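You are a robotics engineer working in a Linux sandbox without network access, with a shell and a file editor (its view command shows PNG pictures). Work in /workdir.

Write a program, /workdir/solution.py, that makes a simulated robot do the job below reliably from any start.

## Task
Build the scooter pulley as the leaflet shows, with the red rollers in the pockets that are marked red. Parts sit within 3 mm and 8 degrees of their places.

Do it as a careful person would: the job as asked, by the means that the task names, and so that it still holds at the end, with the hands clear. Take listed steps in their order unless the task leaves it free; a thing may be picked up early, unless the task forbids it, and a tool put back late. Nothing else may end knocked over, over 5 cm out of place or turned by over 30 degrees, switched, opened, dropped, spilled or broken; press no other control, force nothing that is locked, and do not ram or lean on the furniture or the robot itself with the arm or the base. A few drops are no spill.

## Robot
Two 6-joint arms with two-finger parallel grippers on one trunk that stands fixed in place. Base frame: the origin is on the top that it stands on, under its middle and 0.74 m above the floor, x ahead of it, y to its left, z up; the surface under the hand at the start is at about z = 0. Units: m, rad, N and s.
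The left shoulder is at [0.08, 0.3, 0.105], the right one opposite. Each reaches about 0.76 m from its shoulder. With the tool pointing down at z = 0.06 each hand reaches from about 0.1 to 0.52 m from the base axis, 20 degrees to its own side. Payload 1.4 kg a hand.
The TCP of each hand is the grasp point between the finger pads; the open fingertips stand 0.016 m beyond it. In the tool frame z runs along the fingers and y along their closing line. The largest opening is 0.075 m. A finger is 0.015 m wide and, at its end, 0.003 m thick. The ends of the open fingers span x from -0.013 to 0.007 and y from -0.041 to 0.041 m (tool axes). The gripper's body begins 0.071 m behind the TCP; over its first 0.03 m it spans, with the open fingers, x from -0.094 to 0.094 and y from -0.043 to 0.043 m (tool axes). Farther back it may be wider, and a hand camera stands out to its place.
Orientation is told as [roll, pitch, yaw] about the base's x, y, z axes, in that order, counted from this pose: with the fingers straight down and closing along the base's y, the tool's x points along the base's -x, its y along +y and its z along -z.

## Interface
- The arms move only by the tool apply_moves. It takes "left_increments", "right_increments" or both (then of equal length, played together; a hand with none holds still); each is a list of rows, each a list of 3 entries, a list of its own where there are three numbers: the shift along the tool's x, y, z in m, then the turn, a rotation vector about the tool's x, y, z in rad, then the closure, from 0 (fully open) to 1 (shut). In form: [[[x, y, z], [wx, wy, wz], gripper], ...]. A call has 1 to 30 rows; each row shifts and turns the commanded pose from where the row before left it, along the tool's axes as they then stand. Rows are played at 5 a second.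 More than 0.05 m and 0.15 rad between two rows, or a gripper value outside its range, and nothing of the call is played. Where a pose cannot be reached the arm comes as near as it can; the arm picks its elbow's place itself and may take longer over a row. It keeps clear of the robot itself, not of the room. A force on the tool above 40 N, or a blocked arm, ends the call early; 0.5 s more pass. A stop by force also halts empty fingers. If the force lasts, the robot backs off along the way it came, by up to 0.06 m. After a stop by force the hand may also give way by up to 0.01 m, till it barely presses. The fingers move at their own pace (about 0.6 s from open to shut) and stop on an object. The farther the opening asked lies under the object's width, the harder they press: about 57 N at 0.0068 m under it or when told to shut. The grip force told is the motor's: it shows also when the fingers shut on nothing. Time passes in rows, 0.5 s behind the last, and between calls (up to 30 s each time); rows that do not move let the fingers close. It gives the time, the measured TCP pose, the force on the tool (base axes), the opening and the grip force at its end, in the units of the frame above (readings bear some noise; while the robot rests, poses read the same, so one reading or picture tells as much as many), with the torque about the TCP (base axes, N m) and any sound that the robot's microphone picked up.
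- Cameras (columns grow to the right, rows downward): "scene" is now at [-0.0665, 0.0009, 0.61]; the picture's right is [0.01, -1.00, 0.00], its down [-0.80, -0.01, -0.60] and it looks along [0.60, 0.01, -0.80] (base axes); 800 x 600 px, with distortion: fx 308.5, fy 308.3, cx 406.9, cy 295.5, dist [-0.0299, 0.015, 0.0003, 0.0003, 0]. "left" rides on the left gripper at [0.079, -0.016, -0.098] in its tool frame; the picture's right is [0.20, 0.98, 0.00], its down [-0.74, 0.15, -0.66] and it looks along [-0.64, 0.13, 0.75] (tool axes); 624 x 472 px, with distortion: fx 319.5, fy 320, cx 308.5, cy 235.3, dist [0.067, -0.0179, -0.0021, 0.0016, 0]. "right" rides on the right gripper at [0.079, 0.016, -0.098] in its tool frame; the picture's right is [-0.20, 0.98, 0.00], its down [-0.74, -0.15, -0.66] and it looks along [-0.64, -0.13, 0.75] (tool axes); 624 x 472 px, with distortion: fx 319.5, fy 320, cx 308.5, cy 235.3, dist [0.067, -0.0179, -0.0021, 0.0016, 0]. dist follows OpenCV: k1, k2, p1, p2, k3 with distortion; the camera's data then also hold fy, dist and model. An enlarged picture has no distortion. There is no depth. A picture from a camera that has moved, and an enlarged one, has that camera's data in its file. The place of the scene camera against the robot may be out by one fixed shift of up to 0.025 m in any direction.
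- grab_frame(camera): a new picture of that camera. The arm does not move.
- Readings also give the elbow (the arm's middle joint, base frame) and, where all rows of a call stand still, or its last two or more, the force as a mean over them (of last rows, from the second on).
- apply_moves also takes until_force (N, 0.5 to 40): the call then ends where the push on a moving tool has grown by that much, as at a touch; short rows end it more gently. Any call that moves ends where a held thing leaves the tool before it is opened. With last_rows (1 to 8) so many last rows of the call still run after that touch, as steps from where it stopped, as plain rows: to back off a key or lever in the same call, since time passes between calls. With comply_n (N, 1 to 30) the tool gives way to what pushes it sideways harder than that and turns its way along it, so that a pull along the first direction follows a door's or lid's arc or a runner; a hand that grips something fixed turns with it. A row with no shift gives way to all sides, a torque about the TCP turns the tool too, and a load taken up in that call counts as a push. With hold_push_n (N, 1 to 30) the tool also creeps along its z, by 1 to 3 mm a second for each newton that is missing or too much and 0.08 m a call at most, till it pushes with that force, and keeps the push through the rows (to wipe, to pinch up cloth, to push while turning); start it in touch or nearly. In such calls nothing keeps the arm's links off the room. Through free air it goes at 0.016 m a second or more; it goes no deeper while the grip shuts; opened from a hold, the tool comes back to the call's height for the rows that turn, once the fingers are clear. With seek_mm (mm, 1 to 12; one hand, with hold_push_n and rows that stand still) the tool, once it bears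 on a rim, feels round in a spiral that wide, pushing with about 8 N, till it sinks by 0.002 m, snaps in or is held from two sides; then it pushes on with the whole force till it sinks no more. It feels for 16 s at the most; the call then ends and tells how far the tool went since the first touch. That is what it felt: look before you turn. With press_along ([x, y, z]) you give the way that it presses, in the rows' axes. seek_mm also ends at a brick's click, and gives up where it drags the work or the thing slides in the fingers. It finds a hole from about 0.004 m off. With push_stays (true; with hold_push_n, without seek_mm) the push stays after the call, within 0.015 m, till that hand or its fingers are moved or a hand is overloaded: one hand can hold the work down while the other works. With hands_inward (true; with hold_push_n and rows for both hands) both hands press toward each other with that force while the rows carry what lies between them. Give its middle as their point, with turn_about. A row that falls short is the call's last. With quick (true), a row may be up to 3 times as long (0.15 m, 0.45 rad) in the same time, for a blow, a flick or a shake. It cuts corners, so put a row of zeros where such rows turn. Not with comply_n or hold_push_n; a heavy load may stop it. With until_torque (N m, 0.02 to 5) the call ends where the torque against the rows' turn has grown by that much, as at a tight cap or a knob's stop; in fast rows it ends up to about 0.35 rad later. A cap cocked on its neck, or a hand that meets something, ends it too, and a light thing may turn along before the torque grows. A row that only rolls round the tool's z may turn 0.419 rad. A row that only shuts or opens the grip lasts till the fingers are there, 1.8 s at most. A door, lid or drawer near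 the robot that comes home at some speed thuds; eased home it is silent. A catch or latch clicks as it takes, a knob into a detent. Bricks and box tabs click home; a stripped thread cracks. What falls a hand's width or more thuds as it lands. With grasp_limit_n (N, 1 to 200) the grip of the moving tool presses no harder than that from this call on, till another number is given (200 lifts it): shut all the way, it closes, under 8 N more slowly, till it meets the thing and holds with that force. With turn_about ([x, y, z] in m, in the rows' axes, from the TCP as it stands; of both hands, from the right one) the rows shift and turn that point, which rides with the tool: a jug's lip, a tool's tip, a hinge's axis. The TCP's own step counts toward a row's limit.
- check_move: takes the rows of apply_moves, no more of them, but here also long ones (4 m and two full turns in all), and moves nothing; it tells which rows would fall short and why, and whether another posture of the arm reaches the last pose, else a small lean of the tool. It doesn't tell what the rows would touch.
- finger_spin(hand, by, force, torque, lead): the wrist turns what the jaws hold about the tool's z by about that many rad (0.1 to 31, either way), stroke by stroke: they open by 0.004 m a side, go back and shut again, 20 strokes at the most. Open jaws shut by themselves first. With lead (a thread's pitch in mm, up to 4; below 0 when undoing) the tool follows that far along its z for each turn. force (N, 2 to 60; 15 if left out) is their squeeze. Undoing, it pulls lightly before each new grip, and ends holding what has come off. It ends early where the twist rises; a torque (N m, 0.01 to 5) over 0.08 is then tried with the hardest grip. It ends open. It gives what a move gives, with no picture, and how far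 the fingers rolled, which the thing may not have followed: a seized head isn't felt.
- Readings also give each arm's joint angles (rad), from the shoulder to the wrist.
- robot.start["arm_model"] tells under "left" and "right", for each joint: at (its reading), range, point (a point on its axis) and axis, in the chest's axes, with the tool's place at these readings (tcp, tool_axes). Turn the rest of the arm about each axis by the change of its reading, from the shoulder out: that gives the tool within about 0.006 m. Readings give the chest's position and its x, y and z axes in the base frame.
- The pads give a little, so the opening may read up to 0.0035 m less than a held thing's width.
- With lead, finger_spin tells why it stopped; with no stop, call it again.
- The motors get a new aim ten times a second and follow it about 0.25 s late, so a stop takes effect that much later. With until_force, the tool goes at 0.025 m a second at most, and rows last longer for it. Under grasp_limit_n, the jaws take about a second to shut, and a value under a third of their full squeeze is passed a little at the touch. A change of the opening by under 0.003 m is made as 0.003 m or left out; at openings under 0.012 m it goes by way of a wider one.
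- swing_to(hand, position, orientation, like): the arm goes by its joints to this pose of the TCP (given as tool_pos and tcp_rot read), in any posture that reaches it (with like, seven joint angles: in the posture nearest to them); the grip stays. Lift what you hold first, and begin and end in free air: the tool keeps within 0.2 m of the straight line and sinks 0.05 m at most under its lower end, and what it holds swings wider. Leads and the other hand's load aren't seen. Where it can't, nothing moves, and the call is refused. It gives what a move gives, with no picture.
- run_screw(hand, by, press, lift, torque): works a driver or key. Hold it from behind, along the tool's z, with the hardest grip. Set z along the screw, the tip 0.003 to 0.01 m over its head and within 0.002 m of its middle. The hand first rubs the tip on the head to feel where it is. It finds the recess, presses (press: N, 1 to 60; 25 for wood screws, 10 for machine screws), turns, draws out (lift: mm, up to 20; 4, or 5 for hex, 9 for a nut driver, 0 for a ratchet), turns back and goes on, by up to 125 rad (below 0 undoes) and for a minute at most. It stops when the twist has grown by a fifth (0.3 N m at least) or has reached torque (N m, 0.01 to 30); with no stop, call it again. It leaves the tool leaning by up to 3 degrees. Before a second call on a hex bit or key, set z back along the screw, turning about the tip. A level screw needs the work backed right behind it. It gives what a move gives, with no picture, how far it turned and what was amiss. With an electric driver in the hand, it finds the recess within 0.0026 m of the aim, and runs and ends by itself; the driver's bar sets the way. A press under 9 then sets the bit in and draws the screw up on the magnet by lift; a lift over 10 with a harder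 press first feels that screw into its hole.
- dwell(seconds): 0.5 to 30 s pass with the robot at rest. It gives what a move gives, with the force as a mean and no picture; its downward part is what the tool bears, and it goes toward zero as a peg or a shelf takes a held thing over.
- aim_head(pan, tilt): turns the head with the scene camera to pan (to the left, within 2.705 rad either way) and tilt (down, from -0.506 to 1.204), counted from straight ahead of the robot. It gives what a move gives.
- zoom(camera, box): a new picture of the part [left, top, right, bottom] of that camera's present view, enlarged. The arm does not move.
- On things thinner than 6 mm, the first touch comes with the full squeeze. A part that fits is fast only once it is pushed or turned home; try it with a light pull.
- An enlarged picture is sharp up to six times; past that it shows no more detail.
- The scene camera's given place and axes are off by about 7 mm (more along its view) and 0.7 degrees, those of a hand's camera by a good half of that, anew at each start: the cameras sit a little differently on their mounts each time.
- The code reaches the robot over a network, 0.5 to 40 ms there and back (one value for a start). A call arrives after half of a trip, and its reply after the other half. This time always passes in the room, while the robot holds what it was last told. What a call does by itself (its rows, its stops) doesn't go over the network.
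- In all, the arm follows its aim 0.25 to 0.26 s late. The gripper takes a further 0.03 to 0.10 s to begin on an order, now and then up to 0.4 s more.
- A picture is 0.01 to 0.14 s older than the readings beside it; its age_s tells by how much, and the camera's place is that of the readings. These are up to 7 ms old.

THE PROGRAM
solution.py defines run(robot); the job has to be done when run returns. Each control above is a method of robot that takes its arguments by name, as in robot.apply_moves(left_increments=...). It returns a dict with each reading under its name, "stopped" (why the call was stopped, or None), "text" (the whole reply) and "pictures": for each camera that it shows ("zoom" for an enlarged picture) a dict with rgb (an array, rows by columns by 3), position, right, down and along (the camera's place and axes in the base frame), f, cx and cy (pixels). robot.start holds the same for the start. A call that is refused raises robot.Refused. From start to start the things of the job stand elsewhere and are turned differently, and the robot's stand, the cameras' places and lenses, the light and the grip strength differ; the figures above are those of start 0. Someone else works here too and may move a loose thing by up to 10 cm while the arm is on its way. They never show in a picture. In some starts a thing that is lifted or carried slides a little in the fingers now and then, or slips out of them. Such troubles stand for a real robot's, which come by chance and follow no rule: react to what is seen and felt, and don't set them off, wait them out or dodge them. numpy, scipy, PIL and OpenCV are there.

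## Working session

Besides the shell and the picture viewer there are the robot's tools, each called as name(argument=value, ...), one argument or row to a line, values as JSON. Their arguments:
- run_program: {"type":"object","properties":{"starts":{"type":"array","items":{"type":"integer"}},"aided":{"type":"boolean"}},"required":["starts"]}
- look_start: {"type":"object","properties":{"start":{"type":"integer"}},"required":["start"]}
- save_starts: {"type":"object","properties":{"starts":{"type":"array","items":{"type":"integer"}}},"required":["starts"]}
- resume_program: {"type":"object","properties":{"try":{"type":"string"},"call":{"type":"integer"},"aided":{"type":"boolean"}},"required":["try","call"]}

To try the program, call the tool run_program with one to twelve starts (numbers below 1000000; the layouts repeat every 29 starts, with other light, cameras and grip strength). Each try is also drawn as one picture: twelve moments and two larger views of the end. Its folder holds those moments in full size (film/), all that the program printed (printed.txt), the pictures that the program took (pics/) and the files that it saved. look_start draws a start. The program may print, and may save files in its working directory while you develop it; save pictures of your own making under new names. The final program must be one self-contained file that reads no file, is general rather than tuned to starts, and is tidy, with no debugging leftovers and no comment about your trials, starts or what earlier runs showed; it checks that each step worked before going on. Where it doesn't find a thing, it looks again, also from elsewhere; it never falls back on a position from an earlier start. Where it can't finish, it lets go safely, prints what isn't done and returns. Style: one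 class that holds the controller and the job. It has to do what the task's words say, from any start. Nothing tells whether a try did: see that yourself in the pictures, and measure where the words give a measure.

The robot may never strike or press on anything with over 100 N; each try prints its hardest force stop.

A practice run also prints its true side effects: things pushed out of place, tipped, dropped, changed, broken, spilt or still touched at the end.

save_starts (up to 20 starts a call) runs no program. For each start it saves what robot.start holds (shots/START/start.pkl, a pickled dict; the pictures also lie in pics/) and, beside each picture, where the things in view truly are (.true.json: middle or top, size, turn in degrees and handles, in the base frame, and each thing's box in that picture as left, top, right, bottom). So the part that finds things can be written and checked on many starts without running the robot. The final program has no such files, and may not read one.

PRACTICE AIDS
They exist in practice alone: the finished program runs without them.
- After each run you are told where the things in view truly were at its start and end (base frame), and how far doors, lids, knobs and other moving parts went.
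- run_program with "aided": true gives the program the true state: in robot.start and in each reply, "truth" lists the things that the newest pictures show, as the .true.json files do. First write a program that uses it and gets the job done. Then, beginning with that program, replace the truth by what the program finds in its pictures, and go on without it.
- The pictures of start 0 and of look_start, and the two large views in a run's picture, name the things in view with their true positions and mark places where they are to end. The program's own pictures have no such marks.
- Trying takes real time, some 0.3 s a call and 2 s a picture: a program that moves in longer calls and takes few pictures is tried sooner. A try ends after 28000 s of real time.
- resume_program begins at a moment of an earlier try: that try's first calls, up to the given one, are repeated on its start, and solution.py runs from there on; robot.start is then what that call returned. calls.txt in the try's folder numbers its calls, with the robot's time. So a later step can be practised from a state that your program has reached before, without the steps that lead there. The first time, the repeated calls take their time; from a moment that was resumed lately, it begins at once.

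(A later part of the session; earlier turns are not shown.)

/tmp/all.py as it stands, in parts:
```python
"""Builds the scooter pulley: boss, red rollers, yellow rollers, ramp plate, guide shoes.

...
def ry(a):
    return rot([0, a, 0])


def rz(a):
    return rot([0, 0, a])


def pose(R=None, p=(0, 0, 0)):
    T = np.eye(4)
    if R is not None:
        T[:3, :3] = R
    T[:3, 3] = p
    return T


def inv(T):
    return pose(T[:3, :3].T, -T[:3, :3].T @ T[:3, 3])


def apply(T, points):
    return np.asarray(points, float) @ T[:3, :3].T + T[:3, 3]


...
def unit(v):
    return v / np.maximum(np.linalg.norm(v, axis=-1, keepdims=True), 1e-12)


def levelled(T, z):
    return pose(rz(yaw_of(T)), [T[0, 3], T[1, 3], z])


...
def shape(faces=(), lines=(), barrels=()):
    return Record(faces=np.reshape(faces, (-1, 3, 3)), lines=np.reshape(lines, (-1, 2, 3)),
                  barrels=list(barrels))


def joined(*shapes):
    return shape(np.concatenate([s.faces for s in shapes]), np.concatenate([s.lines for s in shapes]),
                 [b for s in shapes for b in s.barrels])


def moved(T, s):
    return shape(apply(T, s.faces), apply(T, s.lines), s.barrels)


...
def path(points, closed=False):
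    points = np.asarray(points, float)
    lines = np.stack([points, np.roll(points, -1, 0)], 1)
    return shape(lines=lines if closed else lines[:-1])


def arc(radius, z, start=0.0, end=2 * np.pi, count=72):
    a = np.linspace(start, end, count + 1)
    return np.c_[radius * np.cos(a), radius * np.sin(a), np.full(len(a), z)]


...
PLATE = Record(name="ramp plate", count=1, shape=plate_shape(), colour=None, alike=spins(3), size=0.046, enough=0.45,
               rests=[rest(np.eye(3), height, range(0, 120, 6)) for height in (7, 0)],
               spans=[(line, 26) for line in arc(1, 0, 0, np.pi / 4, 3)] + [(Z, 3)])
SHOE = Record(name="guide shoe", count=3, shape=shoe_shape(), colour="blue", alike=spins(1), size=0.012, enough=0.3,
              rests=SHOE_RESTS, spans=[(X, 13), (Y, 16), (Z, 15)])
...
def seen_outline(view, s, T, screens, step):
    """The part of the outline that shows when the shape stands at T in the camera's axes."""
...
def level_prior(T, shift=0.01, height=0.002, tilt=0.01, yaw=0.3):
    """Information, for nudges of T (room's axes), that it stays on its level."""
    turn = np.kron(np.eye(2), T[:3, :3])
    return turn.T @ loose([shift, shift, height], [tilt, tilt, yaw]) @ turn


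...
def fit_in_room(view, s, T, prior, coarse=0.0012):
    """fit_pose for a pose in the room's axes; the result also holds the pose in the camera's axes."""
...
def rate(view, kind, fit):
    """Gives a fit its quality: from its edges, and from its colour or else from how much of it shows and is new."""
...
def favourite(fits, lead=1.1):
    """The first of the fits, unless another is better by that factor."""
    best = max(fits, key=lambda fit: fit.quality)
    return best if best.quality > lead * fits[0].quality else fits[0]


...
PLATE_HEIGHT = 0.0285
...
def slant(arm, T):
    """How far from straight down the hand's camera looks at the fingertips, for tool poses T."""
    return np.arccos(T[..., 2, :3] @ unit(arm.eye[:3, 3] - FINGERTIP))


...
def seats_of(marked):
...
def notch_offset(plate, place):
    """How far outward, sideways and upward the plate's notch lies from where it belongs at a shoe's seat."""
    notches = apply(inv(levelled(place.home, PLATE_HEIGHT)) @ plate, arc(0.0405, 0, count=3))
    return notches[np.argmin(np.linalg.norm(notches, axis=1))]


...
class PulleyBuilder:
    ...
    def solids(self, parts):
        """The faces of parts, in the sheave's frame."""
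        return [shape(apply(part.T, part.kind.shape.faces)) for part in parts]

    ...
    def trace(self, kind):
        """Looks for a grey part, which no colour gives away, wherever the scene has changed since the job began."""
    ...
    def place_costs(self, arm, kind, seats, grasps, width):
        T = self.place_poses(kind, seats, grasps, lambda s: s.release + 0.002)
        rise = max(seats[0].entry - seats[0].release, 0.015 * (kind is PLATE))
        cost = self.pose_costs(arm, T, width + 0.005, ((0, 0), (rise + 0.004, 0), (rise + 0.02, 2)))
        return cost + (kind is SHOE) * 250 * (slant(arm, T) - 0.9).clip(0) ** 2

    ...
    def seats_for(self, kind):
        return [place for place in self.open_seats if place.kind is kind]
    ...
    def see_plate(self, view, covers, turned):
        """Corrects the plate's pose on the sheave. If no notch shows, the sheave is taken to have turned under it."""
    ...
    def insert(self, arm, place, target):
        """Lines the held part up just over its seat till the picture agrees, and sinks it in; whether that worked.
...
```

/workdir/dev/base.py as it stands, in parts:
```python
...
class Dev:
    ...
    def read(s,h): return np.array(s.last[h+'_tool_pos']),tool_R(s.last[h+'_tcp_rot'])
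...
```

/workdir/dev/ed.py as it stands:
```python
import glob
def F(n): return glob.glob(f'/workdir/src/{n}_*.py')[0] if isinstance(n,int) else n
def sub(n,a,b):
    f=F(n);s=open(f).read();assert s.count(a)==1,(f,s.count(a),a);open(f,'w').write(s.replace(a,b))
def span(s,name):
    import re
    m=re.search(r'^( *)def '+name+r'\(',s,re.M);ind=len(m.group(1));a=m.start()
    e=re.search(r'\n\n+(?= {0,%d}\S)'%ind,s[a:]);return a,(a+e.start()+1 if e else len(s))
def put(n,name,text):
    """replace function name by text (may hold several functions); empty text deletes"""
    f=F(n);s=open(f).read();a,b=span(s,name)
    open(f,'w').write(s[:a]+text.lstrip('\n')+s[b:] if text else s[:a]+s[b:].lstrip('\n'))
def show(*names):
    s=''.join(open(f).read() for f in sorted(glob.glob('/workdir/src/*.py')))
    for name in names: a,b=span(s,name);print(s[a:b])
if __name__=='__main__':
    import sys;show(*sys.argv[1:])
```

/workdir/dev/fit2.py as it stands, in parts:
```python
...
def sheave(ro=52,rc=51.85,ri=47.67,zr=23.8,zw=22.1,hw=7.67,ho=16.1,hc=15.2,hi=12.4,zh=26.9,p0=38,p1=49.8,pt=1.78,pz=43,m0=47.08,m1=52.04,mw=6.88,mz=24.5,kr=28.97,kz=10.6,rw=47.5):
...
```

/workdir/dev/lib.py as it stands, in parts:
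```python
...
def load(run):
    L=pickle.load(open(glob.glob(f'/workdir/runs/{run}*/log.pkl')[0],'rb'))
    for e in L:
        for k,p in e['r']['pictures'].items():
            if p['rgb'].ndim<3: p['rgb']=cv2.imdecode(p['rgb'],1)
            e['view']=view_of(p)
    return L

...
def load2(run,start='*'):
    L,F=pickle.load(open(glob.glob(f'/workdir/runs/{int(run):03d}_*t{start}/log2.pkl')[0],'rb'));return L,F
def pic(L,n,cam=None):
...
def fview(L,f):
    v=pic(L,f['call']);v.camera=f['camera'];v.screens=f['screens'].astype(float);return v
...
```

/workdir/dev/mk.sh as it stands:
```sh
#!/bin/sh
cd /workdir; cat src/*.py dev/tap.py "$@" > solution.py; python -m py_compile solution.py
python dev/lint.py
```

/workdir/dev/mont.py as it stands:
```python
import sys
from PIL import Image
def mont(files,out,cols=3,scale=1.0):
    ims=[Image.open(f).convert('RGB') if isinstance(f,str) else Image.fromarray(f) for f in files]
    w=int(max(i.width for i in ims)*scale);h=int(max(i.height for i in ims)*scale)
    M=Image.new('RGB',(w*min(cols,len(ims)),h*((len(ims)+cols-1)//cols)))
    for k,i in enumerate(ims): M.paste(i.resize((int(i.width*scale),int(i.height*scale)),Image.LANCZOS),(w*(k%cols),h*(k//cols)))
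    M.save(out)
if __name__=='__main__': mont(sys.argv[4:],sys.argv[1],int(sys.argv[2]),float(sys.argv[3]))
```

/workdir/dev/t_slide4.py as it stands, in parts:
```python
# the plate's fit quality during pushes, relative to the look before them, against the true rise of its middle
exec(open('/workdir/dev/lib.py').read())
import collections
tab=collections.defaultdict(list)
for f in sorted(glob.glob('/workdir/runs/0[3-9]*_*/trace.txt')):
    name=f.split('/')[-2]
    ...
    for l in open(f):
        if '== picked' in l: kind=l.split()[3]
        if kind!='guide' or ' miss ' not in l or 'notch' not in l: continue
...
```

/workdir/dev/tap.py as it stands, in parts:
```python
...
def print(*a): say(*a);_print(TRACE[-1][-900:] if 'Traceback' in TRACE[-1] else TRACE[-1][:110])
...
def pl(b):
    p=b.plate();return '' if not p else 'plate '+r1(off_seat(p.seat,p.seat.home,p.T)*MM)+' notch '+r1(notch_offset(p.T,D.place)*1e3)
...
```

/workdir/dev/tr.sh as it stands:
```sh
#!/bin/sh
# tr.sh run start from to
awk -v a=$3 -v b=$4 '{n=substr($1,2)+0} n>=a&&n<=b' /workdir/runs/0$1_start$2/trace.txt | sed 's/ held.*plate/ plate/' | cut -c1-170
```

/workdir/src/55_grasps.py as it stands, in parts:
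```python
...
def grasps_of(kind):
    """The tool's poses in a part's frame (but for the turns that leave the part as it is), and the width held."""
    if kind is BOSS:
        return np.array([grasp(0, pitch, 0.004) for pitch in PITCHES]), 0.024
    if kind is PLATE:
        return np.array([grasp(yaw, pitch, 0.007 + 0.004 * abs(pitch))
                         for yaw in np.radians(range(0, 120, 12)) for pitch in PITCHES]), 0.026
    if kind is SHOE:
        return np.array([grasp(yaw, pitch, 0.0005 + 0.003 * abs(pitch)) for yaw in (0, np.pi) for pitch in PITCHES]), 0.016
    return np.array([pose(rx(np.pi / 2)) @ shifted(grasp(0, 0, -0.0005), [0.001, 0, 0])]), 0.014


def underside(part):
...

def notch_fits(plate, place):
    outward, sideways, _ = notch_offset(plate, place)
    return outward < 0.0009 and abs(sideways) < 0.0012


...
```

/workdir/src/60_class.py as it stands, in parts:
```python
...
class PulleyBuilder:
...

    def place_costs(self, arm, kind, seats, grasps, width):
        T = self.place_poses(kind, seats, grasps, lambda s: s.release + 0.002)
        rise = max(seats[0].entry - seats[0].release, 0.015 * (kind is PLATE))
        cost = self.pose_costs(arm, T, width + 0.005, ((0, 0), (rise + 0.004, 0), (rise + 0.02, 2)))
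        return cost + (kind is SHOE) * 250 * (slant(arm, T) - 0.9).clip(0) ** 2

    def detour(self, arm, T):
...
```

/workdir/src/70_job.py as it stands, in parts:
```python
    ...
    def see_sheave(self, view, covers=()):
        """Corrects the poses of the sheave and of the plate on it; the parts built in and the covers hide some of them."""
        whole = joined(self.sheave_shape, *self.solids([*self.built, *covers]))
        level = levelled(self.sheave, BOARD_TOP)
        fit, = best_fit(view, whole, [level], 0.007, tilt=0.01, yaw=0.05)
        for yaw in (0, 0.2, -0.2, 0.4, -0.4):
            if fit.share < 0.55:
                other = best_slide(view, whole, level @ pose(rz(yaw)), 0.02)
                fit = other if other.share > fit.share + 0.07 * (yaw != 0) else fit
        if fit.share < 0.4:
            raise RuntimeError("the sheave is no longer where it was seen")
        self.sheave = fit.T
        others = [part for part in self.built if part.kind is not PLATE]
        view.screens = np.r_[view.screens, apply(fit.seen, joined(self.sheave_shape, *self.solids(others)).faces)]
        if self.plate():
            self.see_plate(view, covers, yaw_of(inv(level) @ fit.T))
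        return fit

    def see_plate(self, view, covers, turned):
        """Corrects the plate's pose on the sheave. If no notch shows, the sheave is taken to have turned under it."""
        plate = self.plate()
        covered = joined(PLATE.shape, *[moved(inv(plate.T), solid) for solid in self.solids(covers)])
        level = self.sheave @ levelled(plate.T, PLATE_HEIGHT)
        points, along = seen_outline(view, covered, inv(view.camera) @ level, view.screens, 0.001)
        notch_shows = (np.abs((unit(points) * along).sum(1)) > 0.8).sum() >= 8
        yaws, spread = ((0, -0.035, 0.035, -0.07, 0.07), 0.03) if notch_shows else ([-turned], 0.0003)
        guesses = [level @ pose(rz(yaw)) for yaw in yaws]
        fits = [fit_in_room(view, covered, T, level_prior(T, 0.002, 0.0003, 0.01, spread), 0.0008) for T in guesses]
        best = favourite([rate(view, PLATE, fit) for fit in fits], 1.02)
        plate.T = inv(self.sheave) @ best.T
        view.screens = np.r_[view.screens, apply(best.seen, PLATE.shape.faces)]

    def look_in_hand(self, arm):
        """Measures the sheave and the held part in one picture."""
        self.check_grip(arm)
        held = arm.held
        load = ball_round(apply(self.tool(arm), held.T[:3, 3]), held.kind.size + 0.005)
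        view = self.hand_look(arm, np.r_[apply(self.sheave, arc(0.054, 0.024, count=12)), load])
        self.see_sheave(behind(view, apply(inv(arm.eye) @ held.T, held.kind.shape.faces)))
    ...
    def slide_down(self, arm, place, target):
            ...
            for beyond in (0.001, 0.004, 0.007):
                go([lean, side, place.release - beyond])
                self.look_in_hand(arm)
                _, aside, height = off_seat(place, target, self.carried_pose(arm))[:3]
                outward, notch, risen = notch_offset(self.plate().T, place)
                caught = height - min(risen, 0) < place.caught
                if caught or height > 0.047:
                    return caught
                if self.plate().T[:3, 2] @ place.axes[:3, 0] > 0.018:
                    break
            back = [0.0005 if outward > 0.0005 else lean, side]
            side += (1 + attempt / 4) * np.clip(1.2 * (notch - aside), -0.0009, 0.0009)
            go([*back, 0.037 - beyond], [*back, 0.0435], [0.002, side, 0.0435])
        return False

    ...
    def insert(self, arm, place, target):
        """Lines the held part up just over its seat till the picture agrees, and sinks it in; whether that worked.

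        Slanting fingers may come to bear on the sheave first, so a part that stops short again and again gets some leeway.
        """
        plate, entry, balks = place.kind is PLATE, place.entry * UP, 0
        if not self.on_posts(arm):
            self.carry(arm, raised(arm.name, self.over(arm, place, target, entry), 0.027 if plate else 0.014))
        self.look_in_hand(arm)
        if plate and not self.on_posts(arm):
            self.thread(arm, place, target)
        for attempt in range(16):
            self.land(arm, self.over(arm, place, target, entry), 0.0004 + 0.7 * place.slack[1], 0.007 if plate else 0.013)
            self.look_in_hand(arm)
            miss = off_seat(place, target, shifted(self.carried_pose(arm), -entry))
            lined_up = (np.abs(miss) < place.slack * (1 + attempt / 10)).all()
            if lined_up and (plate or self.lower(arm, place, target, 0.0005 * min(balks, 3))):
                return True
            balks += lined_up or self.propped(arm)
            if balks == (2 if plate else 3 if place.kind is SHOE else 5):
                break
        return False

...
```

```bash
cd /workdir && grep -n "def fview" -A6 dev/lib.py; cat > dev/t_slide5.py <<'EOF'
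# plate fits with guesses that are levered up over the rollers, against the true rise of its middle
exec(open('/workdir/dev/lib.py').read())
import collections
tab=collections.defaultdict(list)
seats=[s for s in seats_of((0,2,4)) if s.kind is SHOE]
for f in sorted(glob.glob('/workdir/runs/0[3-9]*_*/trace.txt')):
    name=f.split('/')[-2]
    L,F=pickle.load(open(f.replace('trace.txt','log2.pkl'),'rb'))
    by=collections.defaultdict(list)
    for g in F: by[g['call']].append(g)
    kind=None
    for l in open(f):
        if '== picked' in l: kind=l.split()[3]
        if kind!='guide' or ' miss ' not in l or 'notch' not in l: continue
        n=int(l[1:].split(']')[0])
        nt=[float(x) for x in l.split('notch [')[1].split(']')[0].split(',')]
        m=[float(x) for x in l.split('[')[2].split(']')[0].split(',')]
        if m[2]>47: continue
        p=[x for x in L[n]['r'].get('truth') or [] if 'plate' in x['name']]
        if not p: continue
        rise=round(p[0]['centre'][2]*1e3-51)
        eff=m[2]-min(nt[2],0)
        if rise==0 and not 35.7<eff<38.1: continue
        se=[g for g in by[n] if g['tag']=='see'][0];pl=max([g for g in by[n] if g['tag']=='rate' and g['name']=='ramp plate'],key=lambda g:g['q']);ld=[g for g in by[n] if g['tag']=='load'][0]
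        v=fview(L,se);v.screens=se['screens'][:-len(PLATE.shape.faces)].astype(float)
        S=se['camera']@se['seen'];P=inv(S)@pl['camera']@pl['seen'];H=inv(S)@se['camera']@ld['seen']
        place=min(seats,key=lambda s:np.linalg.norm(s.home[:3,3]-H[:3,3]))
        pivot=levelled(place.axes,PLATE_HEIGHT-0.0005)@pose(None,[-0.0125,0,0])
        qs=[]
        for a in (0,0.05,0.12,0.19,0.26):
            T=S@pivot@pose(ry(a))@inv(pivot)@levelled(P,PLATE_HEIGHT-0.0005*(a>0))
            fit=rate(v,PLATE,fit_in_room(v,PLATE.shape,T,level_prior(T,0.002,0.0003,0.01,0.03),0.0008))
            W=inv(S)@fit.T
            root=apply(inv(levelled(place.home,PLATE_HEIGHT))@W,arc(0.034,0,count=3));root=root[np.argmin(np.linalg.norm(root,axis=1))]
            qs.append((fit.quality,a,W[2,3]*1e3-28.5,root[2]*1e3))
        b=max(qs)
        sh=[x for x in L[n]['r']['truth'] if 'sheave' in x['name']];ss=[x for x in L[n]['r']['truth'] if 'shoe' in x['name']]
        d=(S@H)[:3,3]-S[:3,3]
        z=min(ss,key=lambda x:np.linalg.norm((np.array(x['centre'])-sh[0]['centre'])[:2]-d[:2]))['centre'][2]*1e3-15 if sh and ss else 0
        tab[rise].append('%s/%s[%d] true h %.0f | h %.1f eff %.1f | q0 %.2f best %.2f a %.2f rise %.1f root %.1f eff %.1f'%(name[1:3],name[9:],n,z,m[2],eff,qs[0][0],*b,m[2]-min(b[3],0)))
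for k in sorted(tab):
    print('true rise',k);print('\n'.join(sorted(tab[k],key=lambda s:s.split('true h')[1])))
EOF
python dev/t_slide5.py
```

```text
73:def fview(L,f):
74-    v=pic(L,f['call']);v.camera=f['camera'];v.screens=f['screens'].astype(float);return v
75-def crop(L,f,size=240,pad=1.5,lines=True):
76-    v=fview(L,f);s=SHAPES[f['name']];px=project(v,apply(f['seen'],s.faces.reshape(-1,3)));c=(px.min(0)+px.max(0))/2;h=np.ptp(px,axis=0).max()/2*pad;k=size/2/h
77-    im=cv2.warpAffine(v.rgb,np.array([[k,0,size/2-k*c[0]],[0,k,size/2-k*c[1]]]),(size,size),flags=cv2.INTER_CUBIC)
78-    p,a=seen_outline(v,s,f['seen'],v.screens,f['seen'][2,3]/v.f[0]/k*3)
79-    for u,w in np.round((project(v,apply(f['seen'],p))-c)*k+size/2).astype(int):
true rise 0
30/27[689] true h 32 | h 35.7 eff 36.4 | q0 0.63 best 0.64 a 0.05 rise 0.4 root -1.7 eff 37.4
30/27[687] true h 32 | h 36.1 eff 36.8 | q0 0.63 best 0.63 a 0.05 rise 0.4 root -1.7 eff 37.8
30/27[693] true h 33 | h 35.3 eff 36.1 | q0 0.63 best 0.63 a 0.00 rise -0.3 root -0.7 eff 36.0
30/27[681] true h 33 | h 35.7 eff 37.2 | q0 0.64 best 0.64 a 0.00 rise -0.5 root -1.4 eff 37.1
30/27[685] true h 33 | h 35.9 eff 36.6 | q0 0.64 best 0.64 a 0.05 rise 0.4 root -1.5 eff 37.4
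30/27[675] true h 33 | h 36.6 eff 37.7 | q0 0.64 best 0.64 a 0.00 rise -0.4 root -1.0 eff 37.6
30/83[413] true h 34 | h 35.2 eff 36.1 | q0 0.80 best 0.80 a 0.05 rise 0.1 root -0.8 eff 36.0
30/27[679] true h 34 | h 36.7 eff 37.4 | q0 0.64 best 0.64 a 0.00 rise -0.3 root -0.6 eff 37.3
33/30[548] true h 35 | h 35.4 eff 36.2 | q0 0.73 best 0.73 a 0.00 rise -0.1 root -0.7 eff 36.1
31/33[217] true h 35 | h 35.6 eff 36.5 | q0 0.73 best 0.73 a 0.00 rise -0.2 root -0.7 eff 36.3
31/33[219] true h 35 | h 35.7 eff 36.5 | q0 0.73 best 0.73 a 0.00 rise -0.2 root -0.7 eff 36.4
30/27[636] true h 35 | h 35.8 eff 35.8 | q0 0.73 best 0.73 a 0.05 rise -0.1 root -0.0 eff 35.8
31/33[211] true h 35 | h 35.8 eff 36.6 | q0 0.71 best 0.71 a 0.00 rise -0.2 root -0.7 eff 36.5
33/45[286] true h 35 | h 36.0 eff 36.0 | q0 0.68 best 0.68 a 0.00 rise -0.1 root 0.1 eff 36.0
30/83[411] true h 35 | h 37.0 eff 37.4 | q0 0.79 best 0.79 a 0.00 rise 0.1 root -0.3 eff 37.3
31/41[319] true h 36 | h 35.3 eff 36.9 | q0 0.72 best 0.72 a 0.05 rise 0.2 root -1.3 eff 36.6
31/41[295] true h 36 | h 35.4 eff 36.7 | q0 0.72 best 0.72 a 0.05 rise 0.2 root -1.0 eff 36.4
31/41[353] true h 36 | h 35.5 eff 36.8 | q0 0.71 best 0.71 a 0.05 rise 0.2 root -1.1 eff 36.6
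31/41[327] true h 36 | h 35.5 eff 36.8 | q0 0.72 best 0.72 a 0.05 rise 0.2 root -1.1 eff 36.6
31/41[323] true h 36 | h 35.6 eff 36.9 | q0 0.71 best 0.71 a 0.05 rise 0.2 root -1.1 eff 36.7
31/41[365] true h 36 | h 35.6 eff 37.1 | q0 0.72 best 0.72 a 0.05 rise 0.3 root -1.2 eff 36.8
31/41[307] true h 36 | h 35.7 eff 37.0 | q0 0.72 best 0.72 a 0.05 rise 0.3 root -1.1 eff 36.8
31/41[357] true h 36 | h 35.8 eff 37.0 | q0 0.73 best 0.73 a 0.05 rise 0.3 root -1.0 eff 36.8
31/41[331] true h 36 | h 36.1 eff 37.6 | q0 0.73 best 0.73 a 0.00 rise 0.1 root -1.2 eff 37.3
30/27[563] true h 36 | h 36.2 eff 37.0 | q0 0.76 best 0.76 a 0.05 rise 0.5 root -0.8 eff 37.0
31/41[349] true h 36 | h 36.2 eff 37.5 | q0 0.72 best 0.72 a 0.00 rise 0.1 root -1.0 eff 37.2
31/41[361] true h 36 | h 36.5 eff 37.8 | q0 0.71 best 0.71 a 0.05 rise 0.3 root -1.1 eff 37.6
30/30[552] true h 36 | h 36.6 eff 37.4 | q0 0.65 best 0.65 a 0.00 rise -0.3 root -0.7 eff 37.3
30/27[571] true h 36 | h 36.7 eff 37.5 | q0 0.77 best 0.77 a 0.05 rise 0.4 root -0.8 eff 37.5
30/27[561] true h 37 | h 36.7 eff 36.7 | q0 0.77 best 0.77 a 0.05 rise 0.4 root 0.1 eff 36.7
30/27[559] true h 37 | h 37.1 eff 37.1 | q0 0.77 best 0.77 a 0.00 rise 0.0 root 0.2 eff 37.1
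31/32[347] true h 37 | h 37.3 eff 38.1 | q0 0.67 best 0.67 a 0.05 rise 0.4 root -0.8 eff 38.1
31/33[277] true h 38 | h 37.5 eff 38.0 | q0 0.74 best 0.74 a 0.00 rise 0.1 root -0.4 eff 37.9
true rise 1
30/27[605] true h 35 | h 35.2 eff 36.1 | q0 0.73 best 0.76 a 0.12 rise 1.6 root -1.1 eff 36.3
31/33[213] true h 35 | h 35.5 eff 36.5 | q0 0.71 best 0.72 a 0.05 rise 0.5 root -1.3 eff 36.8
32/35[412] true h 37 | h 36.4 eff 36.9 | q0 0.71 best 0.78 a 0.05 rise 1.5 root -1.2 eff 37.6
33/49[271] true h 37 | h 36.7 eff 38.4 | q0 0.71 best 0.71 a 0.05 rise 0.5 root -1.3 eff 38.0
31/32[351] true h 37 | h 37.0 eff 38.0 | q0 0.66 best 0.66 a 0.05 rise 0.7 root -0.9 eff 37.9
32/35[435] true h 37 | h 37.3 eff 37.3 | q0 0.69 best 0.76 a 0.05 rise 1.4 root -1.4 eff 38.7
32/35[439] true h 37 | h 37.3 eff 37.3 | q0 0.71 best 0.77 a 0.05 rise 1.4 root -1.4 eff 38.7
32/35[443] true h 37 | h 37.6 eff 37.6 | q0 0.69 best 0.78 a 0.05 rise 1.3 root -1.3 eff 38.9
33/52[280] true h 37 | h 37.8 eff 38.7 | q0 0.72 best 0.74 a 0.05 rise 0.8 root -1.1 eff 38.9
33/48[305] true h 37 | h 37.8 eff 39.4 | q0 0.72 best 0.73 a 0.05 rise 1.3 root -1.2 eff 39.0
33/46[327] true h 37 | h 37.9 eff 38.8 | q0 0.69 best 0.71 a 0.05 rise 0.8 root -1.2 eff 39.1
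31/38[382] true h 37 | h 38.1 eff 38.9 | q0 0.74 best 0.76 a 0.05 rise 0.8 root -1.0 eff 39.1
31/37[232] true h 37 | h 38.1 eff 39.1 | q0 0.72 best 0.74 a 0.05 rise 0.8 root -1.1 eff 39.2
33/59[548] true h 37 | h 38.4 eff 39.6 | q0 0.80 best 0.81 a 0.05 rise 0.8 root -1.0 eff 39.4
31/32[287] true h 38 | h 39.2 eff 39.7 | q0 0.80 best 0.81 a 0.05 rise 1.5 root -0.3 eff 39.5
true rise 2
31/33[221] true h 34 | h 34.9 eff 36.1 | q0 0.67 best 0.71 a 0.12 rise 2.2 root -1.8 eff 36.7
31/33[279] true h 37 | h 36.7 eff 37.7 | q0 0.70 best 0.73 a 0.05 rise 1.4 root -1.0 eff 37.7
31/38[386] true h 37 | h 37.5 eff 38.7 | q0 0.68 best 0.75 a 0.12 rise 2.3 root -1.7 eff 39.2
33/43[290] true h 37 | h 37.6 eff 38.6 | q0 0.61 best 0.66 a 0.12 rise 2.1 root -1.8 eff 39.4
31/38[390] true h 37 | h 37.6 eff 38.9 | q0 0.70 best 0.74 a 0.05 rise 0.9 root -1.5 eff 39.1
31/37[228] true h 37 | h 37.8 eff 39.1 | q0 0.66 best 0.72 a 0.12 rise 2.4 root -1.7 eff 39.5
31/42[296] true h 37 | h 37.9 eff 38.7 | q0 0.64 best 0.71 a 0.05 rise 1.4 root -1.0 eff 38.9
31/38[340] true h 37 | h 38.1 eff 39.5 | q0 0.70 best 0.72 a 0.12 rise 2.2 root -1.7 eff 39.8
true rise 4
33/43[302] true h 36 | h 36.6 eff 37.6 | q0 0.51 best 0.70 a 0.19 rise 4.2 root -2.6 eff 39.2
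true rise 6
33/43[304] true h 35 | h 35.7 eff 36.7 | q0 0.46 best 0.72 a 0.26 rise 5.9 root -3.5 eff 39.2
```

```bash
cd /workdir && cat > /tmp/e.py <<'EOF'
import sys;sys.path.insert(0,'dev')
from ed import *
sub(55,'''def notch_fits(''','''def tipped(plate, place, angle):
    """The plate's pose when a push at a shoe's seat tips it over the rollers there."""
    pivot = pose(place.axes[:3, :3]) @ pose(None, [0.022, 0, PLATE_HEIGHT])
    return pivot @ pose(ry(angle)) @ inv(pivot) @ plate


def notch_fits(''')
put(70,'see_plate','''    def see_plate(self, view, covers, turned):
        """Corrects the plate's pose on the sheave. If no notch shows, the sheave is taken to have turned under it."""
        def fit_from(T):
            T = self.sheave @ T
            return rate(view, PLATE, fit_in_room(view, covered, T, level_prior(T, 0.002, 0.0003, 0.01, spread), 0.0008))

        plate = self.plate()
        covered = joined(PLATE.shape, *[moved(inv(plate.T), solid) for solid in self.solids(covers)])
        level = levelled(plate.T, PLATE_HEIGHT)
        points, along = seen_outline(view, covered, inv(view.camera) @ self.sheave @ level, view.screens, 0.001)
        notch_shows = (np.abs((unit(points) * along).sum(1)) > 0.8).sum() >= 8
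        yaws, spread = ((0, -0.035, 0.035, -0.07, 0.07), 0.03) if notch_shows else ([-turned], 0.0003)
        best = favourite([fit_from(level @ pose(rz(yaw))) for yaw in yaws], 1.02)
        if any(arm.held for arm in self.arms):
            level = levelled(inv(self.sheave) @ best.T, PLATE_HEIGHT)
            guesses = [tipped(level, place, angle) for place in self.seats_for(SHOE) for angle in (0.06, 0.14, 0.22)]
            best = favourite([best] + [fit_from(T) for T in guesses], 1.04)
        plate.T = inv(self.sheave) @ best.T
        view.screens = np.r_[view.screens, apply(best.seen, PLATE.shape.faces)]
''')
sub(70,'''                if self.plate().T[:3, 2] @ place.axes[:3, 0] > 0.018:''','''                if risen < -0.0005:''')
sub(70,'''(2 if plate else 3 if place.kind is SHOE else 5)''','''(2 if plate or place.kind is SHOE else 5)''')
sub(60,'''    def place_costs(self, arm, kind, seats, grasps, width):
''','''    def place_costs(self, arm, kind, seats, grasps, width):
        """How awkward it is to fit a part. A shoe pushes the plate away a little, so the notch farthest out comes first."""
''')
sub(60,'''        return cost + (kind is SHOE) * 250 * (slant(arm, T) - 0.9).clip(0) ** 2
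''','''        if kind is SHOE:
            outward = np.array([notch_offset(self.plate().T, place)[:1] for place in seats])
            cost += 250 * (slant(arm, T) - 0.9).clip(0) ** 2 + 2000 * (outward.max() - outward)
        return cost
''')
EOF
python /tmp/e.py && sh dev/mk.sh
```

```text
(no output)
```

run_program(
  starts=[55,31,70,72,75,88,61,62],
  aided=true,
)

```text
start 55: the program ran to its end; ended at 717 s after 415 calls; force stops 0; side effects: none; picture: runs/034_start55/film.png
truly, at the start (base frame, m): red roller middle [0.205, 0.031, 0.024], turned -41.0 degrees; yellow roller middle [0.37, 0.219, 0.024], turned -41.0 degrees; red roller middle [0.169, -0.011, 0.024], turned -41.0 degrees; yellow roller middle [0.406, 0.26, 0.024], turned -41.0 degrees; red roller middle [0.133, -0.052, 0.024], turned -41.0 degrees; yellow roller middle [0.443, 0.301, 0.024], turned -41.0 degrees; pulley boss middle [0.313, -0.124, 0.029], turned -56.0 degrees; ramp plate middle [0.533, 0.222, 0.03], turned -131.0 degrees; guide shoe middle [0.328, -0.09, 0.023], turned -119.0 degrees; guide shoe middle [0.487, 0.046, 0.023], turned -36.0 degrees; guide shoe middle [0.176, -0.111, 0.023], turned 87.0 degrees; pulley sheave middle [0.337, 0.082, 0.037], turned -131.0 degrees; pulley board middle [0.352, 0.068, 0.015], turned -131.0 degrees; leaflet middle [0.533, -0.115, 0.133], turned -131.0 degrees
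truly, at the end (base frame, m): yellow roller middle [0.354, 0.1, 0.034], turned 48.0 degrees; yellow roller middle [0.345, 0.056, 0.034], turned -73.0 degrees; red roller middle [0.133, -0.052, 0.024], turned -41.0 degrees; yellow roller middle [0.312, 0.087, 0.034], turned 167.0 degrees; pulley boss middle [0.337, 0.081, 0.029], turned -61.0 degrees; ramp plate middle [0.338, 0.08, 0.051], turned -133.0 degrees; guide shoe middle [0.376, 0.093, 0.049], turned 17.0 degrees; guide shoe middle [0.328, 0.042, 0.049], turned -103.0 degrees; guide shoe middle [0.308, 0.109, 0.049], turned 137.0 degrees
[62] Setback: the red roller is no longer where it was seen
[116] found seated
[134] Setback: the pose of the red roller is unclear
[406] found seated
[409] found seated
[412] found seated
[412] The pulley is built.

start 31: the program ran to its end; ended at 738 s after 401 calls; force stops 0; side effects: none; picture: runs/034_start31/film.png
truly, at the start (base frame, m): red roller middle [0.281, 0.131, 0.024], turned -50.0 degrees; yellow roller middle [0.472, 0.293, 0.024], turned -50.0 degrees; red roller middle [0.239, 0.096, 0.024], turned -50.0 degrees; yellow roller middle [0.514, 0.329, 0.024], turned -50.0 degrees; red roller middle [0.197, 0.06, 0.024], turned -50.0 degrees; yellow roller middle [0.556, 0.364, 0.024], turned -50.0 degrees; pulley boss middle [0.386, 0.008, 0.029], turned -102.0 degrees; ramp plate middle [0.633, 0.272, 0.03], turned -140.0 degrees; guide shoe middle [0.432, 0.055, 0.023], turned -140.0 degrees; guide shoe middle [0.504, 0.069, 0.023], turned -173.0 degrees; guide shoe middle [0.274, -0.108, 0.023], turned -169.0 degrees; pulley sheave middle [0.419, 0.162, 0.037], turned -140.0 degrees; pulley board middle [0.432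, 0.147, 0.015], turned -140.0 degrees; leaflet middle [0.596, -0.047, 0.133], turned -140.0 degrees
truly, at the end (base frame, m): yellow roller middle [0.395, 0.173, 0.034], turned -23.0 degrees; yellow roller middle [0.422, 0.137, 0.034], turned -83.0 degrees; yellow roller middle [0.44, 0.179, 0.034], turned 37.0 degrees; pulley boss middle [0.418, 0.163, 0.029], turned -103.0 degrees; ramp plate middle [0.419, 0.163, 0.051], turned -23.0 degrees; guide shoe middle [0.403, 0.127, 0.049], turned -113.0 degrees; guide shoe middle [0.394, 0.196, 0.049], turned 127.0 degrees; guide shoe middle [0.458, 0.168, 0.049], turned 7.0 degrees
[338] Setback: the guide shoe does not go into its seat
[392] found seated
[395] found seated
[398] found seated
[398] The pulley is built.

start 70: the program ran to its end; ended at 507 s after 287 calls; force stops 0; side effects: none; picture: runs/034_start70/film.png
truly, at the start (base frame, m): red roller middle [0.27, 0.143, 0.024], turned -51.0 degrees; yellow roller middle [0.463, 0.302, 0.024], turned -51.0 degrees; red roller middle [0.228, 0.108, 0.024], turned -51.0 degrees; yellow roller middle [0.506, 0.337, 0.024], turned -51.0 degrees; red roller middle [0.185, 0.073, 0.024], turned -51.0 degrees; yellow roller middle [0.548, 0.372, 0.024], turned -51.0 degrees; pulley boss middle [0.486, 0.254, 0.029], turned -74.0 degrees; ramp plate middle [0.625, 0.279, 0.03], turned -141.0 degrees; guide shoe middle [0.48, 0.078, 0.023], turned 50.0 degrees; guide shoe middle [0.537, 0.159, 0.023], turned -33.0 degrees; guide shoe middle [0.292, -0.048, 0.023], turned -155.0 degrees; pulley sheave middle [0.408, 0.172, 0.037], turned -141.0 degrees; pulley board middle [0.421, 0.157, 0.015], turned -141.0 degrees; leaflet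 middle [0.583, -0.04, 0.133], turned -141.0 degrees
truly, at the end (base frame, m): yellow roller middle [0.385, 0.182, 0.034], turned 160.0 degrees; yellow roller middle [0.428, 0.187, 0.034], turned 38.0 degrees; yellow roller middle [0.412, 0.146, 0.034], turned 100.0 degrees; pulley boss middle [0.408, 0.172, 0.029], turned -75.0 degrees; ramp plate middle [0.408, 0.172, 0.051], turned -142.0 degrees; guide shoe middle [0.383, 0.204, 0.049], turned 128.0 degrees; guide shoe middle [0.393, 0.134, 0.049], turned -113.0 degrees; guide shoe middle [0.448, 0.178, 0.049], turned 7.0 degrees
[278] found seated
[281] found seated
[284] found seated
[284] The pulley is built.

start 72: the program ran to its end; ended at 516 s after 302 calls; force stops 0; side effects: none; picture: runs/034_start72/film.png
truly, at the start (base frame, m): red roller middle [0.28, 0.13, 0.024], turned -51.0 degrees; yellow roller middle [0.474, 0.286, 0.024], turned -51.0 degrees; red roller middle [0.237, 0.095, 0.024], turned -51.0 degrees; yellow roller middle [0.517, 0.321, 0.024], turned -51.0 degrees; red roller middle [0.194, 0.061, 0.024], turned -51.0 degrees; yellow roller middle [0.56, 0.355, 0.024], turned -51.0 degrees; pulley boss middle [0.525, 0.274, 0.029], turned 156.0 degrees; ramp plate middle [0.636, 0.261, 0.03], turned -141.0 degrees; guide shoe middle [0.486, 0.075, 0.023], turned -91.0 degrees; guide shoe middle [0.369, 0.093, 0.023], turned 51.0 degrees; guide shoe middle [0.187, -0.037, 0.023], turned -173.0 degrees; pulley sheave middle [0.418, 0.157, 0.037], turned -141.0 degrees; pulley board middle [0.43, 0.142, 0.015], turned -141.0 degrees; leaflet middle [0.59, -0.057, 0.133], turned -141.0 degrees
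truly, at the end (base frame, m): yellow roller middle [0.421, 0.132, 0.034], turned -81.0 degrees; yellow roller middle [0.394, 0.166, 0.034], turned 159.0 degrees; yellow roller middle [0.438, 0.173, 0.034], turned -142.0 degrees; pulley boss middle [0.418, 0.157, 0.029], turned 151.0 degrees; ramp plate middle [0.418, 0.158, 0.051], turned -142.0 degrees; guide shoe middle [0.458, 0.163, 0.049], turned 8.0 degrees; guide shoe middle [0.393, 0.189, 0.049], turned 128.0 degrees; guide shoe middle [0.402, 0.12, 0.049], turned -111.0 degrees
[294] found seated
[297] found seated
[300] found seated
[300] The pulley is built.

start 75: the program ran to its end; ended at 567 s after 321 calls; force stops 0; side effects: none; picture: runs/034_start75/film.png
truly, at the start (base frame, m): red roller middle [0.292, 0.116, 0.024], turned -51.0 degrees; yellow roller middle [0.487, 0.273, 0.024], turned -51.0 degrees; red roller middle [0.249, 0.081, 0.024], turned -51.0 degrees; yellow roller middle [0.53, 0.307, 0.024], turned -51.0 degrees; red roller middle [0.206, 0.047, 0.024], turned -51.0 degrees; yellow roller middle [0.572, 0.341, 0.024], turned -51.0 degrees; pulley boss middle [0.534, 0.118, 0.029], turned 144.0 degrees; ramp plate middle [0.648, 0.248, 0.03], turned -141.0 degrees; guide shoe middle [0.471, 0.243, 0.023], turned 5.0 degrees; guide shoe middle [0.314, 0.086, 0.023], turned 175.0 degrees; guide shoe middle [0.209, -0.074, 0.023], turned -164.0 degrees; pulley sheave middle [0.43, 0.143, 0.037], turned -141.0 degrees; pulley board middle [0.443, 0.128, 0.015], turned -141.0 degrees; leaflet middle [0.603, -0.071, 0.133], turned -141.0 degrees
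truly, at the end (base frame, m): yellow roller middle [0.406, 0.153, 0.034], turned 157.0 degrees; yellow roller middle [0.434, 0.117, 0.034], turned 98.0 degrees; yellow roller middle [0.45, 0.159, 0.034], turned 38.0 degrees; pulley boss middle [0.43, 0.143, 0.029], turned 146.0 degrees; ramp plate middle [0.43, 0.144, 0.051], turned -22.0 degrees; guide shoe middle [0.47, 0.149, 0.049], turned 8.0 degrees; guide shoe middle [0.405, 0.175, 0.049], turned 129.0 degrees; guide shoe middle [0.415, 0.106, 0.049], turned -112.0 degrees
[313] found seated
[316] found seated
[319] found seated
[319] The pulley is built.

start 88: the program ran to its end; ended at 1094 s after 628 calls; force stops 0; side effects: none; picture: runs/034_start88/film.png
truly, at the start (base frame, m): red roller middle [0.383, 0.01, 0.024], turned -91.0 degrees; yellow roller middle [0.633, 0.004, 0.024], turned -91.0 degrees; red roller middle [0.328, 0.011, 0.024], turned -91.0 degrees; yellow roller middle [0.688, 0.002, 0.024], turned -91.0 degrees; red roller middle [0.273, 0.012, 0.024], turned -91.0 degrees; yellow roller middle [0.743, 0.001, 0.024], turned -91.0 degrees; pulley boss middle [0.363, -0.131, 0.029], turned -87.0 degrees; ramp plate middle [0.74, -0.119, 0.03], turned 179.0 degrees; guide shoe middle [0.381, -0.204, 0.023], turned -97.0 degrees; guide shoe middle [0.622, -0.139, 0.023], turned 145.0 degrees; guide shoe middle [0.2, -0.093, 0.023], turned 52.0 degrees; leaflet middle [0.526, -0.333, 0.133], turned 179.0 degrees; pulley board middle [0.506, -0.079, 0.015], turned 179.0 degrees; pulley sheave middle [0.507, -0.059, 0.037], turned 179.0 degrees
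truly, at the end (base frame, m): yellow roller middle [0.495, -0.08, 0.034], turned 61.0 degrees; yellow roller middle [0.533, -0.058, 0.034], turned 180.0 degrees; red roller middle [0.481, -0.057, 0.034], turned 0.0 degrees; pulley boss middle [0.507, -0.058, 0.029], turned -147.0 degrees; ramp plate middle [0.507, -0.058, 0.051], turned 180.0 degrees; guide shoe middle [0.507, -0.017, 0.049], turned 89.0 degrees; guide shoe middle [0.542, -0.079, 0.049], turned -30.0 degrees; guide shoe middle [0.472, -0.078, 0.049], turned -151.0 degrees; leaflet middle [0.526, -0.333, 0.133], turned 179.0 degrees; pulley board middle [0.506, -0.079, 0.015], turned 179.0 degrees; pulley sheave middle [0.507, -0.058, 0.037], turned 180.0 degrees
[619] found seated
[622] found seated
[625] found seated
[625] The pulley is built.

start 61: the program ran to its end; ended at 509 s after 298 calls; force stops 0; side effects: none; picture: runs/034_start61/film.png
truly, at the start (base frame, m): red roller middle [0.27, 0.136, 0.024], turned -47.0 degrees; yellow roller middle [0.453, 0.306, 0.024], turned -47.0 degrees; red roller middle [0.23, 0.099, 0.024], turned -47.0 degrees; yellow roller middle [0.494, 0.344, 0.024], turned -47.0 degrees; red roller middle [0.189, 0.061, 0.024], turned -47.0 degrees; yellow roller middle [0.534, 0.381, 0.024], turned -47.0 degrees; pulley boss middle [0.368, 0.04, 0.029], turned -26.0 degrees; ramp plate middle [0.616, 0.293, 0.03], turned -137.0 degrees; guide shoe middle [0.337, -0.05, 0.023], turned -169.0 degrees; guide shoe middle [0.451, 0.007, 0.023], turned 166.0 degrees; guide shoe middle [0.249, -0.088, 0.023], turned 155.0 degrees; pulley sheave middle [0.406, 0.173, 0.037], turned -137.0 degrees; pulley board middle [0.42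, 0.159, 0.015], turned -137.0 degrees; leaflet middle [0.559, -0.064, 0.133], turned -138.0 degrees
truly, at the end (base frame, m): yellow roller middle [0.381, 0.18, 0.034], turned 162.0 degrees; yellow roller middle [0.412, 0.149, 0.034], turned -77.0 degrees; yellow roller middle [0.424, 0.191, 0.034], turned 42.0 degrees; pulley boss middle [0.406, 0.173, 0.029], turned -20.0 degrees; ramp plate middle [0.406, 0.173, 0.051], turned -137.0 degrees; guide shoe middle [0.394, 0.134, 0.049], turned -106.0 degrees; guide shoe middle [0.445, 0.182, 0.049], turned 12.0 degrees; guide shoe middle [0.378, 0.203, 0.049], turned 133.0 degrees
[290] found seated
[293] found seated
[296] found seated
[296] The pulley is built.

start 62: the program ran to its end; ended at 574 s after 323 calls; force stops 0; side effects: none; picture: runs/034_start62/film.png
truly, at the start (base frame, m): red roller middle [0.252, 0.12, 0.024], turned -1.0 degrees; yellow roller middle [0.257, 0.37, 0.024], turned -1.0 degrees; red roller middle [0.251, 0.065, 0.024], turned -1.0 degrees; yellow roller middle [0.259, 0.425, 0.024], turned -1.0 degrees; red roller middle [0.25, 0.01, 0.024], turned -1.0 degrees; yellow roller middle [0.26, 0.48, 0.024], turned -1.0 degrees; pulley boss middle [0.41, 0.401, 0.029], turned -145.0 degrees; ramp plate middle [0.38, 0.478, 0.03], turned -91.0 degrees; guide shoe middle [0.418, 0.093, 0.023], turned -96.0 degrees; guide shoe middle [0.471, 0.204, 0.023], turned -92.0 degrees; guide shoe middle [0.404, 0.015, 0.023], turned 122.0 degrees; pulley sheave middle [0.32, 0.244, 0.037], turned -91.0 degrees; pulley board middle [0.34, 0.243, 0.015], turned -91.0 degrees
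truly, at the end (base frame, m): yellow roller middle [0.342, 0.23, 0.034], turned -30.0 degrees; yellow roller middle [0.32, 0.269, 0.034], turned 89.0 degrees; pulley boss middle [0.32, 0.243, 0.029], turned -157.0 degrees; ramp plate middle [0.321, 0.243, 0.051], turned -91.0 degrees; guide shoe middle [0.28, 0.243, 0.049], turned 180.0 degrees; guide shoe middle [0.34, 0.208, 0.049], turned -60.0 degrees; guide shoe middle [0.341, 0.278, 0.049], turned 60.0 degrees
[39] Setback: the boss is no longer where it was seen
[313] found seated
[316] found seated
[319] found seated
[319] The pulley is built.
```

```bash
cd /workdir && cp -r src bak/src_034 && sh dev/tr.sh 34 55 0 175
```

```text
[8] survey ram0.70 red0.69 red0.62 red0.52 yel0.79 yel0.79 yel0.78 gui0.84 gui0.83 gui0.80 bos0.72
[37] sight bos0.82[-186.1,92.4,10.7]/1
[39] == picked boss right  cost 0.4 gap 22.9 at [-4.4,-0.0,19.3] t 78.1
[43]   miss [-3.3,0.6,55.1,0.3,-0.1,-0.4] q 0.76 0.77 held [0.1,0.0,-0.4,-0.3,0.7,-0.0]  
[47]   miss [0.8,1.4,40.8,0.3,0.2,0.1] q 0.76 0.76 held [0.1,0.0,-0.4,-0.3,0.8,-0.0]  
[51]   miss [0.1,0.6,43.3,0.5,-0.1,0.2] q 0.77 0.77 held [0.2,0.1,-0.7,-0.3,1.0,-0.0]  
[53]   miss [-0.7,0.2,28.9,-0.1,0.2,-0.2] q 0.76 0.71 held [-0.1,-0.0,-0.4,-0.1,0.5,-0.0]  
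[53]   lower True [-0.7,0.2,28.9,-0.1,0.2,-0.2] [1.5, 1.6, -1.0]
[58]   seat True [-0.1,-0.2,14.5,0.2,-0.1,0.3] 0.73 [0.7  0.64 0.65 0.71] 
[62] Setback: the red roller is no longer where it was seen
[67] survey ram0.70 red0.77 red0.65 yel0.78 yel0.78 yel0.77 gui0.84 gui0.83 gui0.80
[83] search red0.77[-61.1,234.5,8.7]/82 red0.65[-6.8,139.8,8.0]/90
[87] sight red0.70[-4.0,140.4,9.1]/90
[89] == picked red roller right  cost 0.55 gap 13.0 at [-3.5,0.0,14.5] t 145.4
[93]   miss [0.8,1.2,43.7,0.0,0.7,-0.2] q 0.71 0.86 held [1.4,-0.1,-0.4,-0.1,0.0,-0.0]  
[98]   miss [-1.9,0.2,30.9,-0.1,0.1,0.4] q 0.69 0.76 held [1.4,-0.1,-0.2,-0.1,0.0,-0.0]  
[100]   miss [-0.9,0.1,27.5,0.4,0.1,0.1] q 0.7 0.78 held [1.6,-0.1,-0.5,-0.0,0.0,0.1]  
[100]   lower True [-0.9,0.1,27.5,0.4,0.1,0.1] [0.6, 0.8, -0.4]
[105]   seat False [0.1,-1.1,29.4,3.2,-0.0,0.6] 0.7 [0.64 0.69 0.63 0.71] 
[112] survey red0.00 ram0.70 red0.80 red0.70 yel0.80 yel0.80 yel0.79 gui0.85 gui0.83 gui0.80
[112] search red0.00[-14.7,-23.3,29.4]/93 red0.70[-10.1,-15.0,23.6]/90
[116]   seat True [-1.7,0.9,18.3,-0.4,-0.0,1.2] 0.73 [0.75 0.72 0.68 0.59] 
[116] found seated
[120] sight red0.92[-9.6,-18.2,21.9]/90
[125] sight red0.56[-15.9,-24.8,31.7]/100
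[129] sight red0.75[-15.8,-22.0,28.9]/101
[134] sight red0.92[-11.1,-19.1,21.5]/90
[134] Setback: the pose of the red roller is unclear
[140] survey red0.92 ram0.70 red0.79 yel0.79 yel0.78 yel0.74 gui0.84 gui0.83 gui0.80
[146] sight red0.70[-15.6,-25.0,28.6]/94
[148] == picked red roller right  cost 11.44 gap 12.8 at [-3.6,-0.0,14.6] t 281.6
[151]   miss [-2.9,-2.1,41.2,0.4,-0.4,0.4] q 0.75 0.74 held [-2.5,1.0,4.5,0.2,-0.0,-0.1]  
[153]   miss [1.3,-0.9,33.3,0.4,-0.3,0.4] q 0.73 0.72 held [-2.0,1.2,3.8,0.1,0.0,-0.1]  
[156]   miss [-4.3,1.4,26.9,-0.4,-0.3,-0.1] q 0.72 0.79 held [-5.8,-0.1,9.6,0.0,-0.0,0.1] SLID 
[161]   miss [0.3,-0.4,33.4,-0.0,-0.2,-0.1] q 0.72 0.78 held [-5.8,-0.1,9.5,0.0,-0.0,0.2] SLID 
[163]   miss [-0.6,-0.4,28.8,-0.1,0.3,0.1] q 0.72 0.78 held [-6.0,-0.2,9.8,0.0,-0.0,0.2] SLID 
[165]   miss [-0.6,-0.4,28.9,-0.1,0.4,0.1] q 0.71 0.79 held [-6.0,-0.2,9.7,0.0,-0.0,0.2] SLID 
[167]   miss [-0.7,-0.3,28.9,-0.1,0.7,0.1] q 0.71 0.79 held [-6.0,-0.2,9.8,0.0,-0.0,0.2] SLID 
[167]   lower False [-0.7,-0.3,28.9,-0.1,0.7,0.1] [1.8, 0.8, 7.0]
[171]   miss [0.4,-1.7,32.2,0.1,0.3,-0.0] q 0.71 0.83 held [-5.8,-0.1,9.5,-0.0,-0.0,0.2] SLID 
[173]   miss [0.4,-0.4,32.8,-0.1,-0.1,0.1] q 0.71 0.82 held [-5.7,-0.1,9.4,0.0,-0.0,0.2] SLID 
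[175]   miss [-1.3,0.8,25.7,0.0,0.4,0.1] q 0.71 0.74 held [-5.9,-0.1,9.6,-0.1,-0.0,0.2] SLID 
[175]   lower True [-1.3,0.8,25.7,0.0,0.4,0.1] [0.8, 0.8, 0.8]
```

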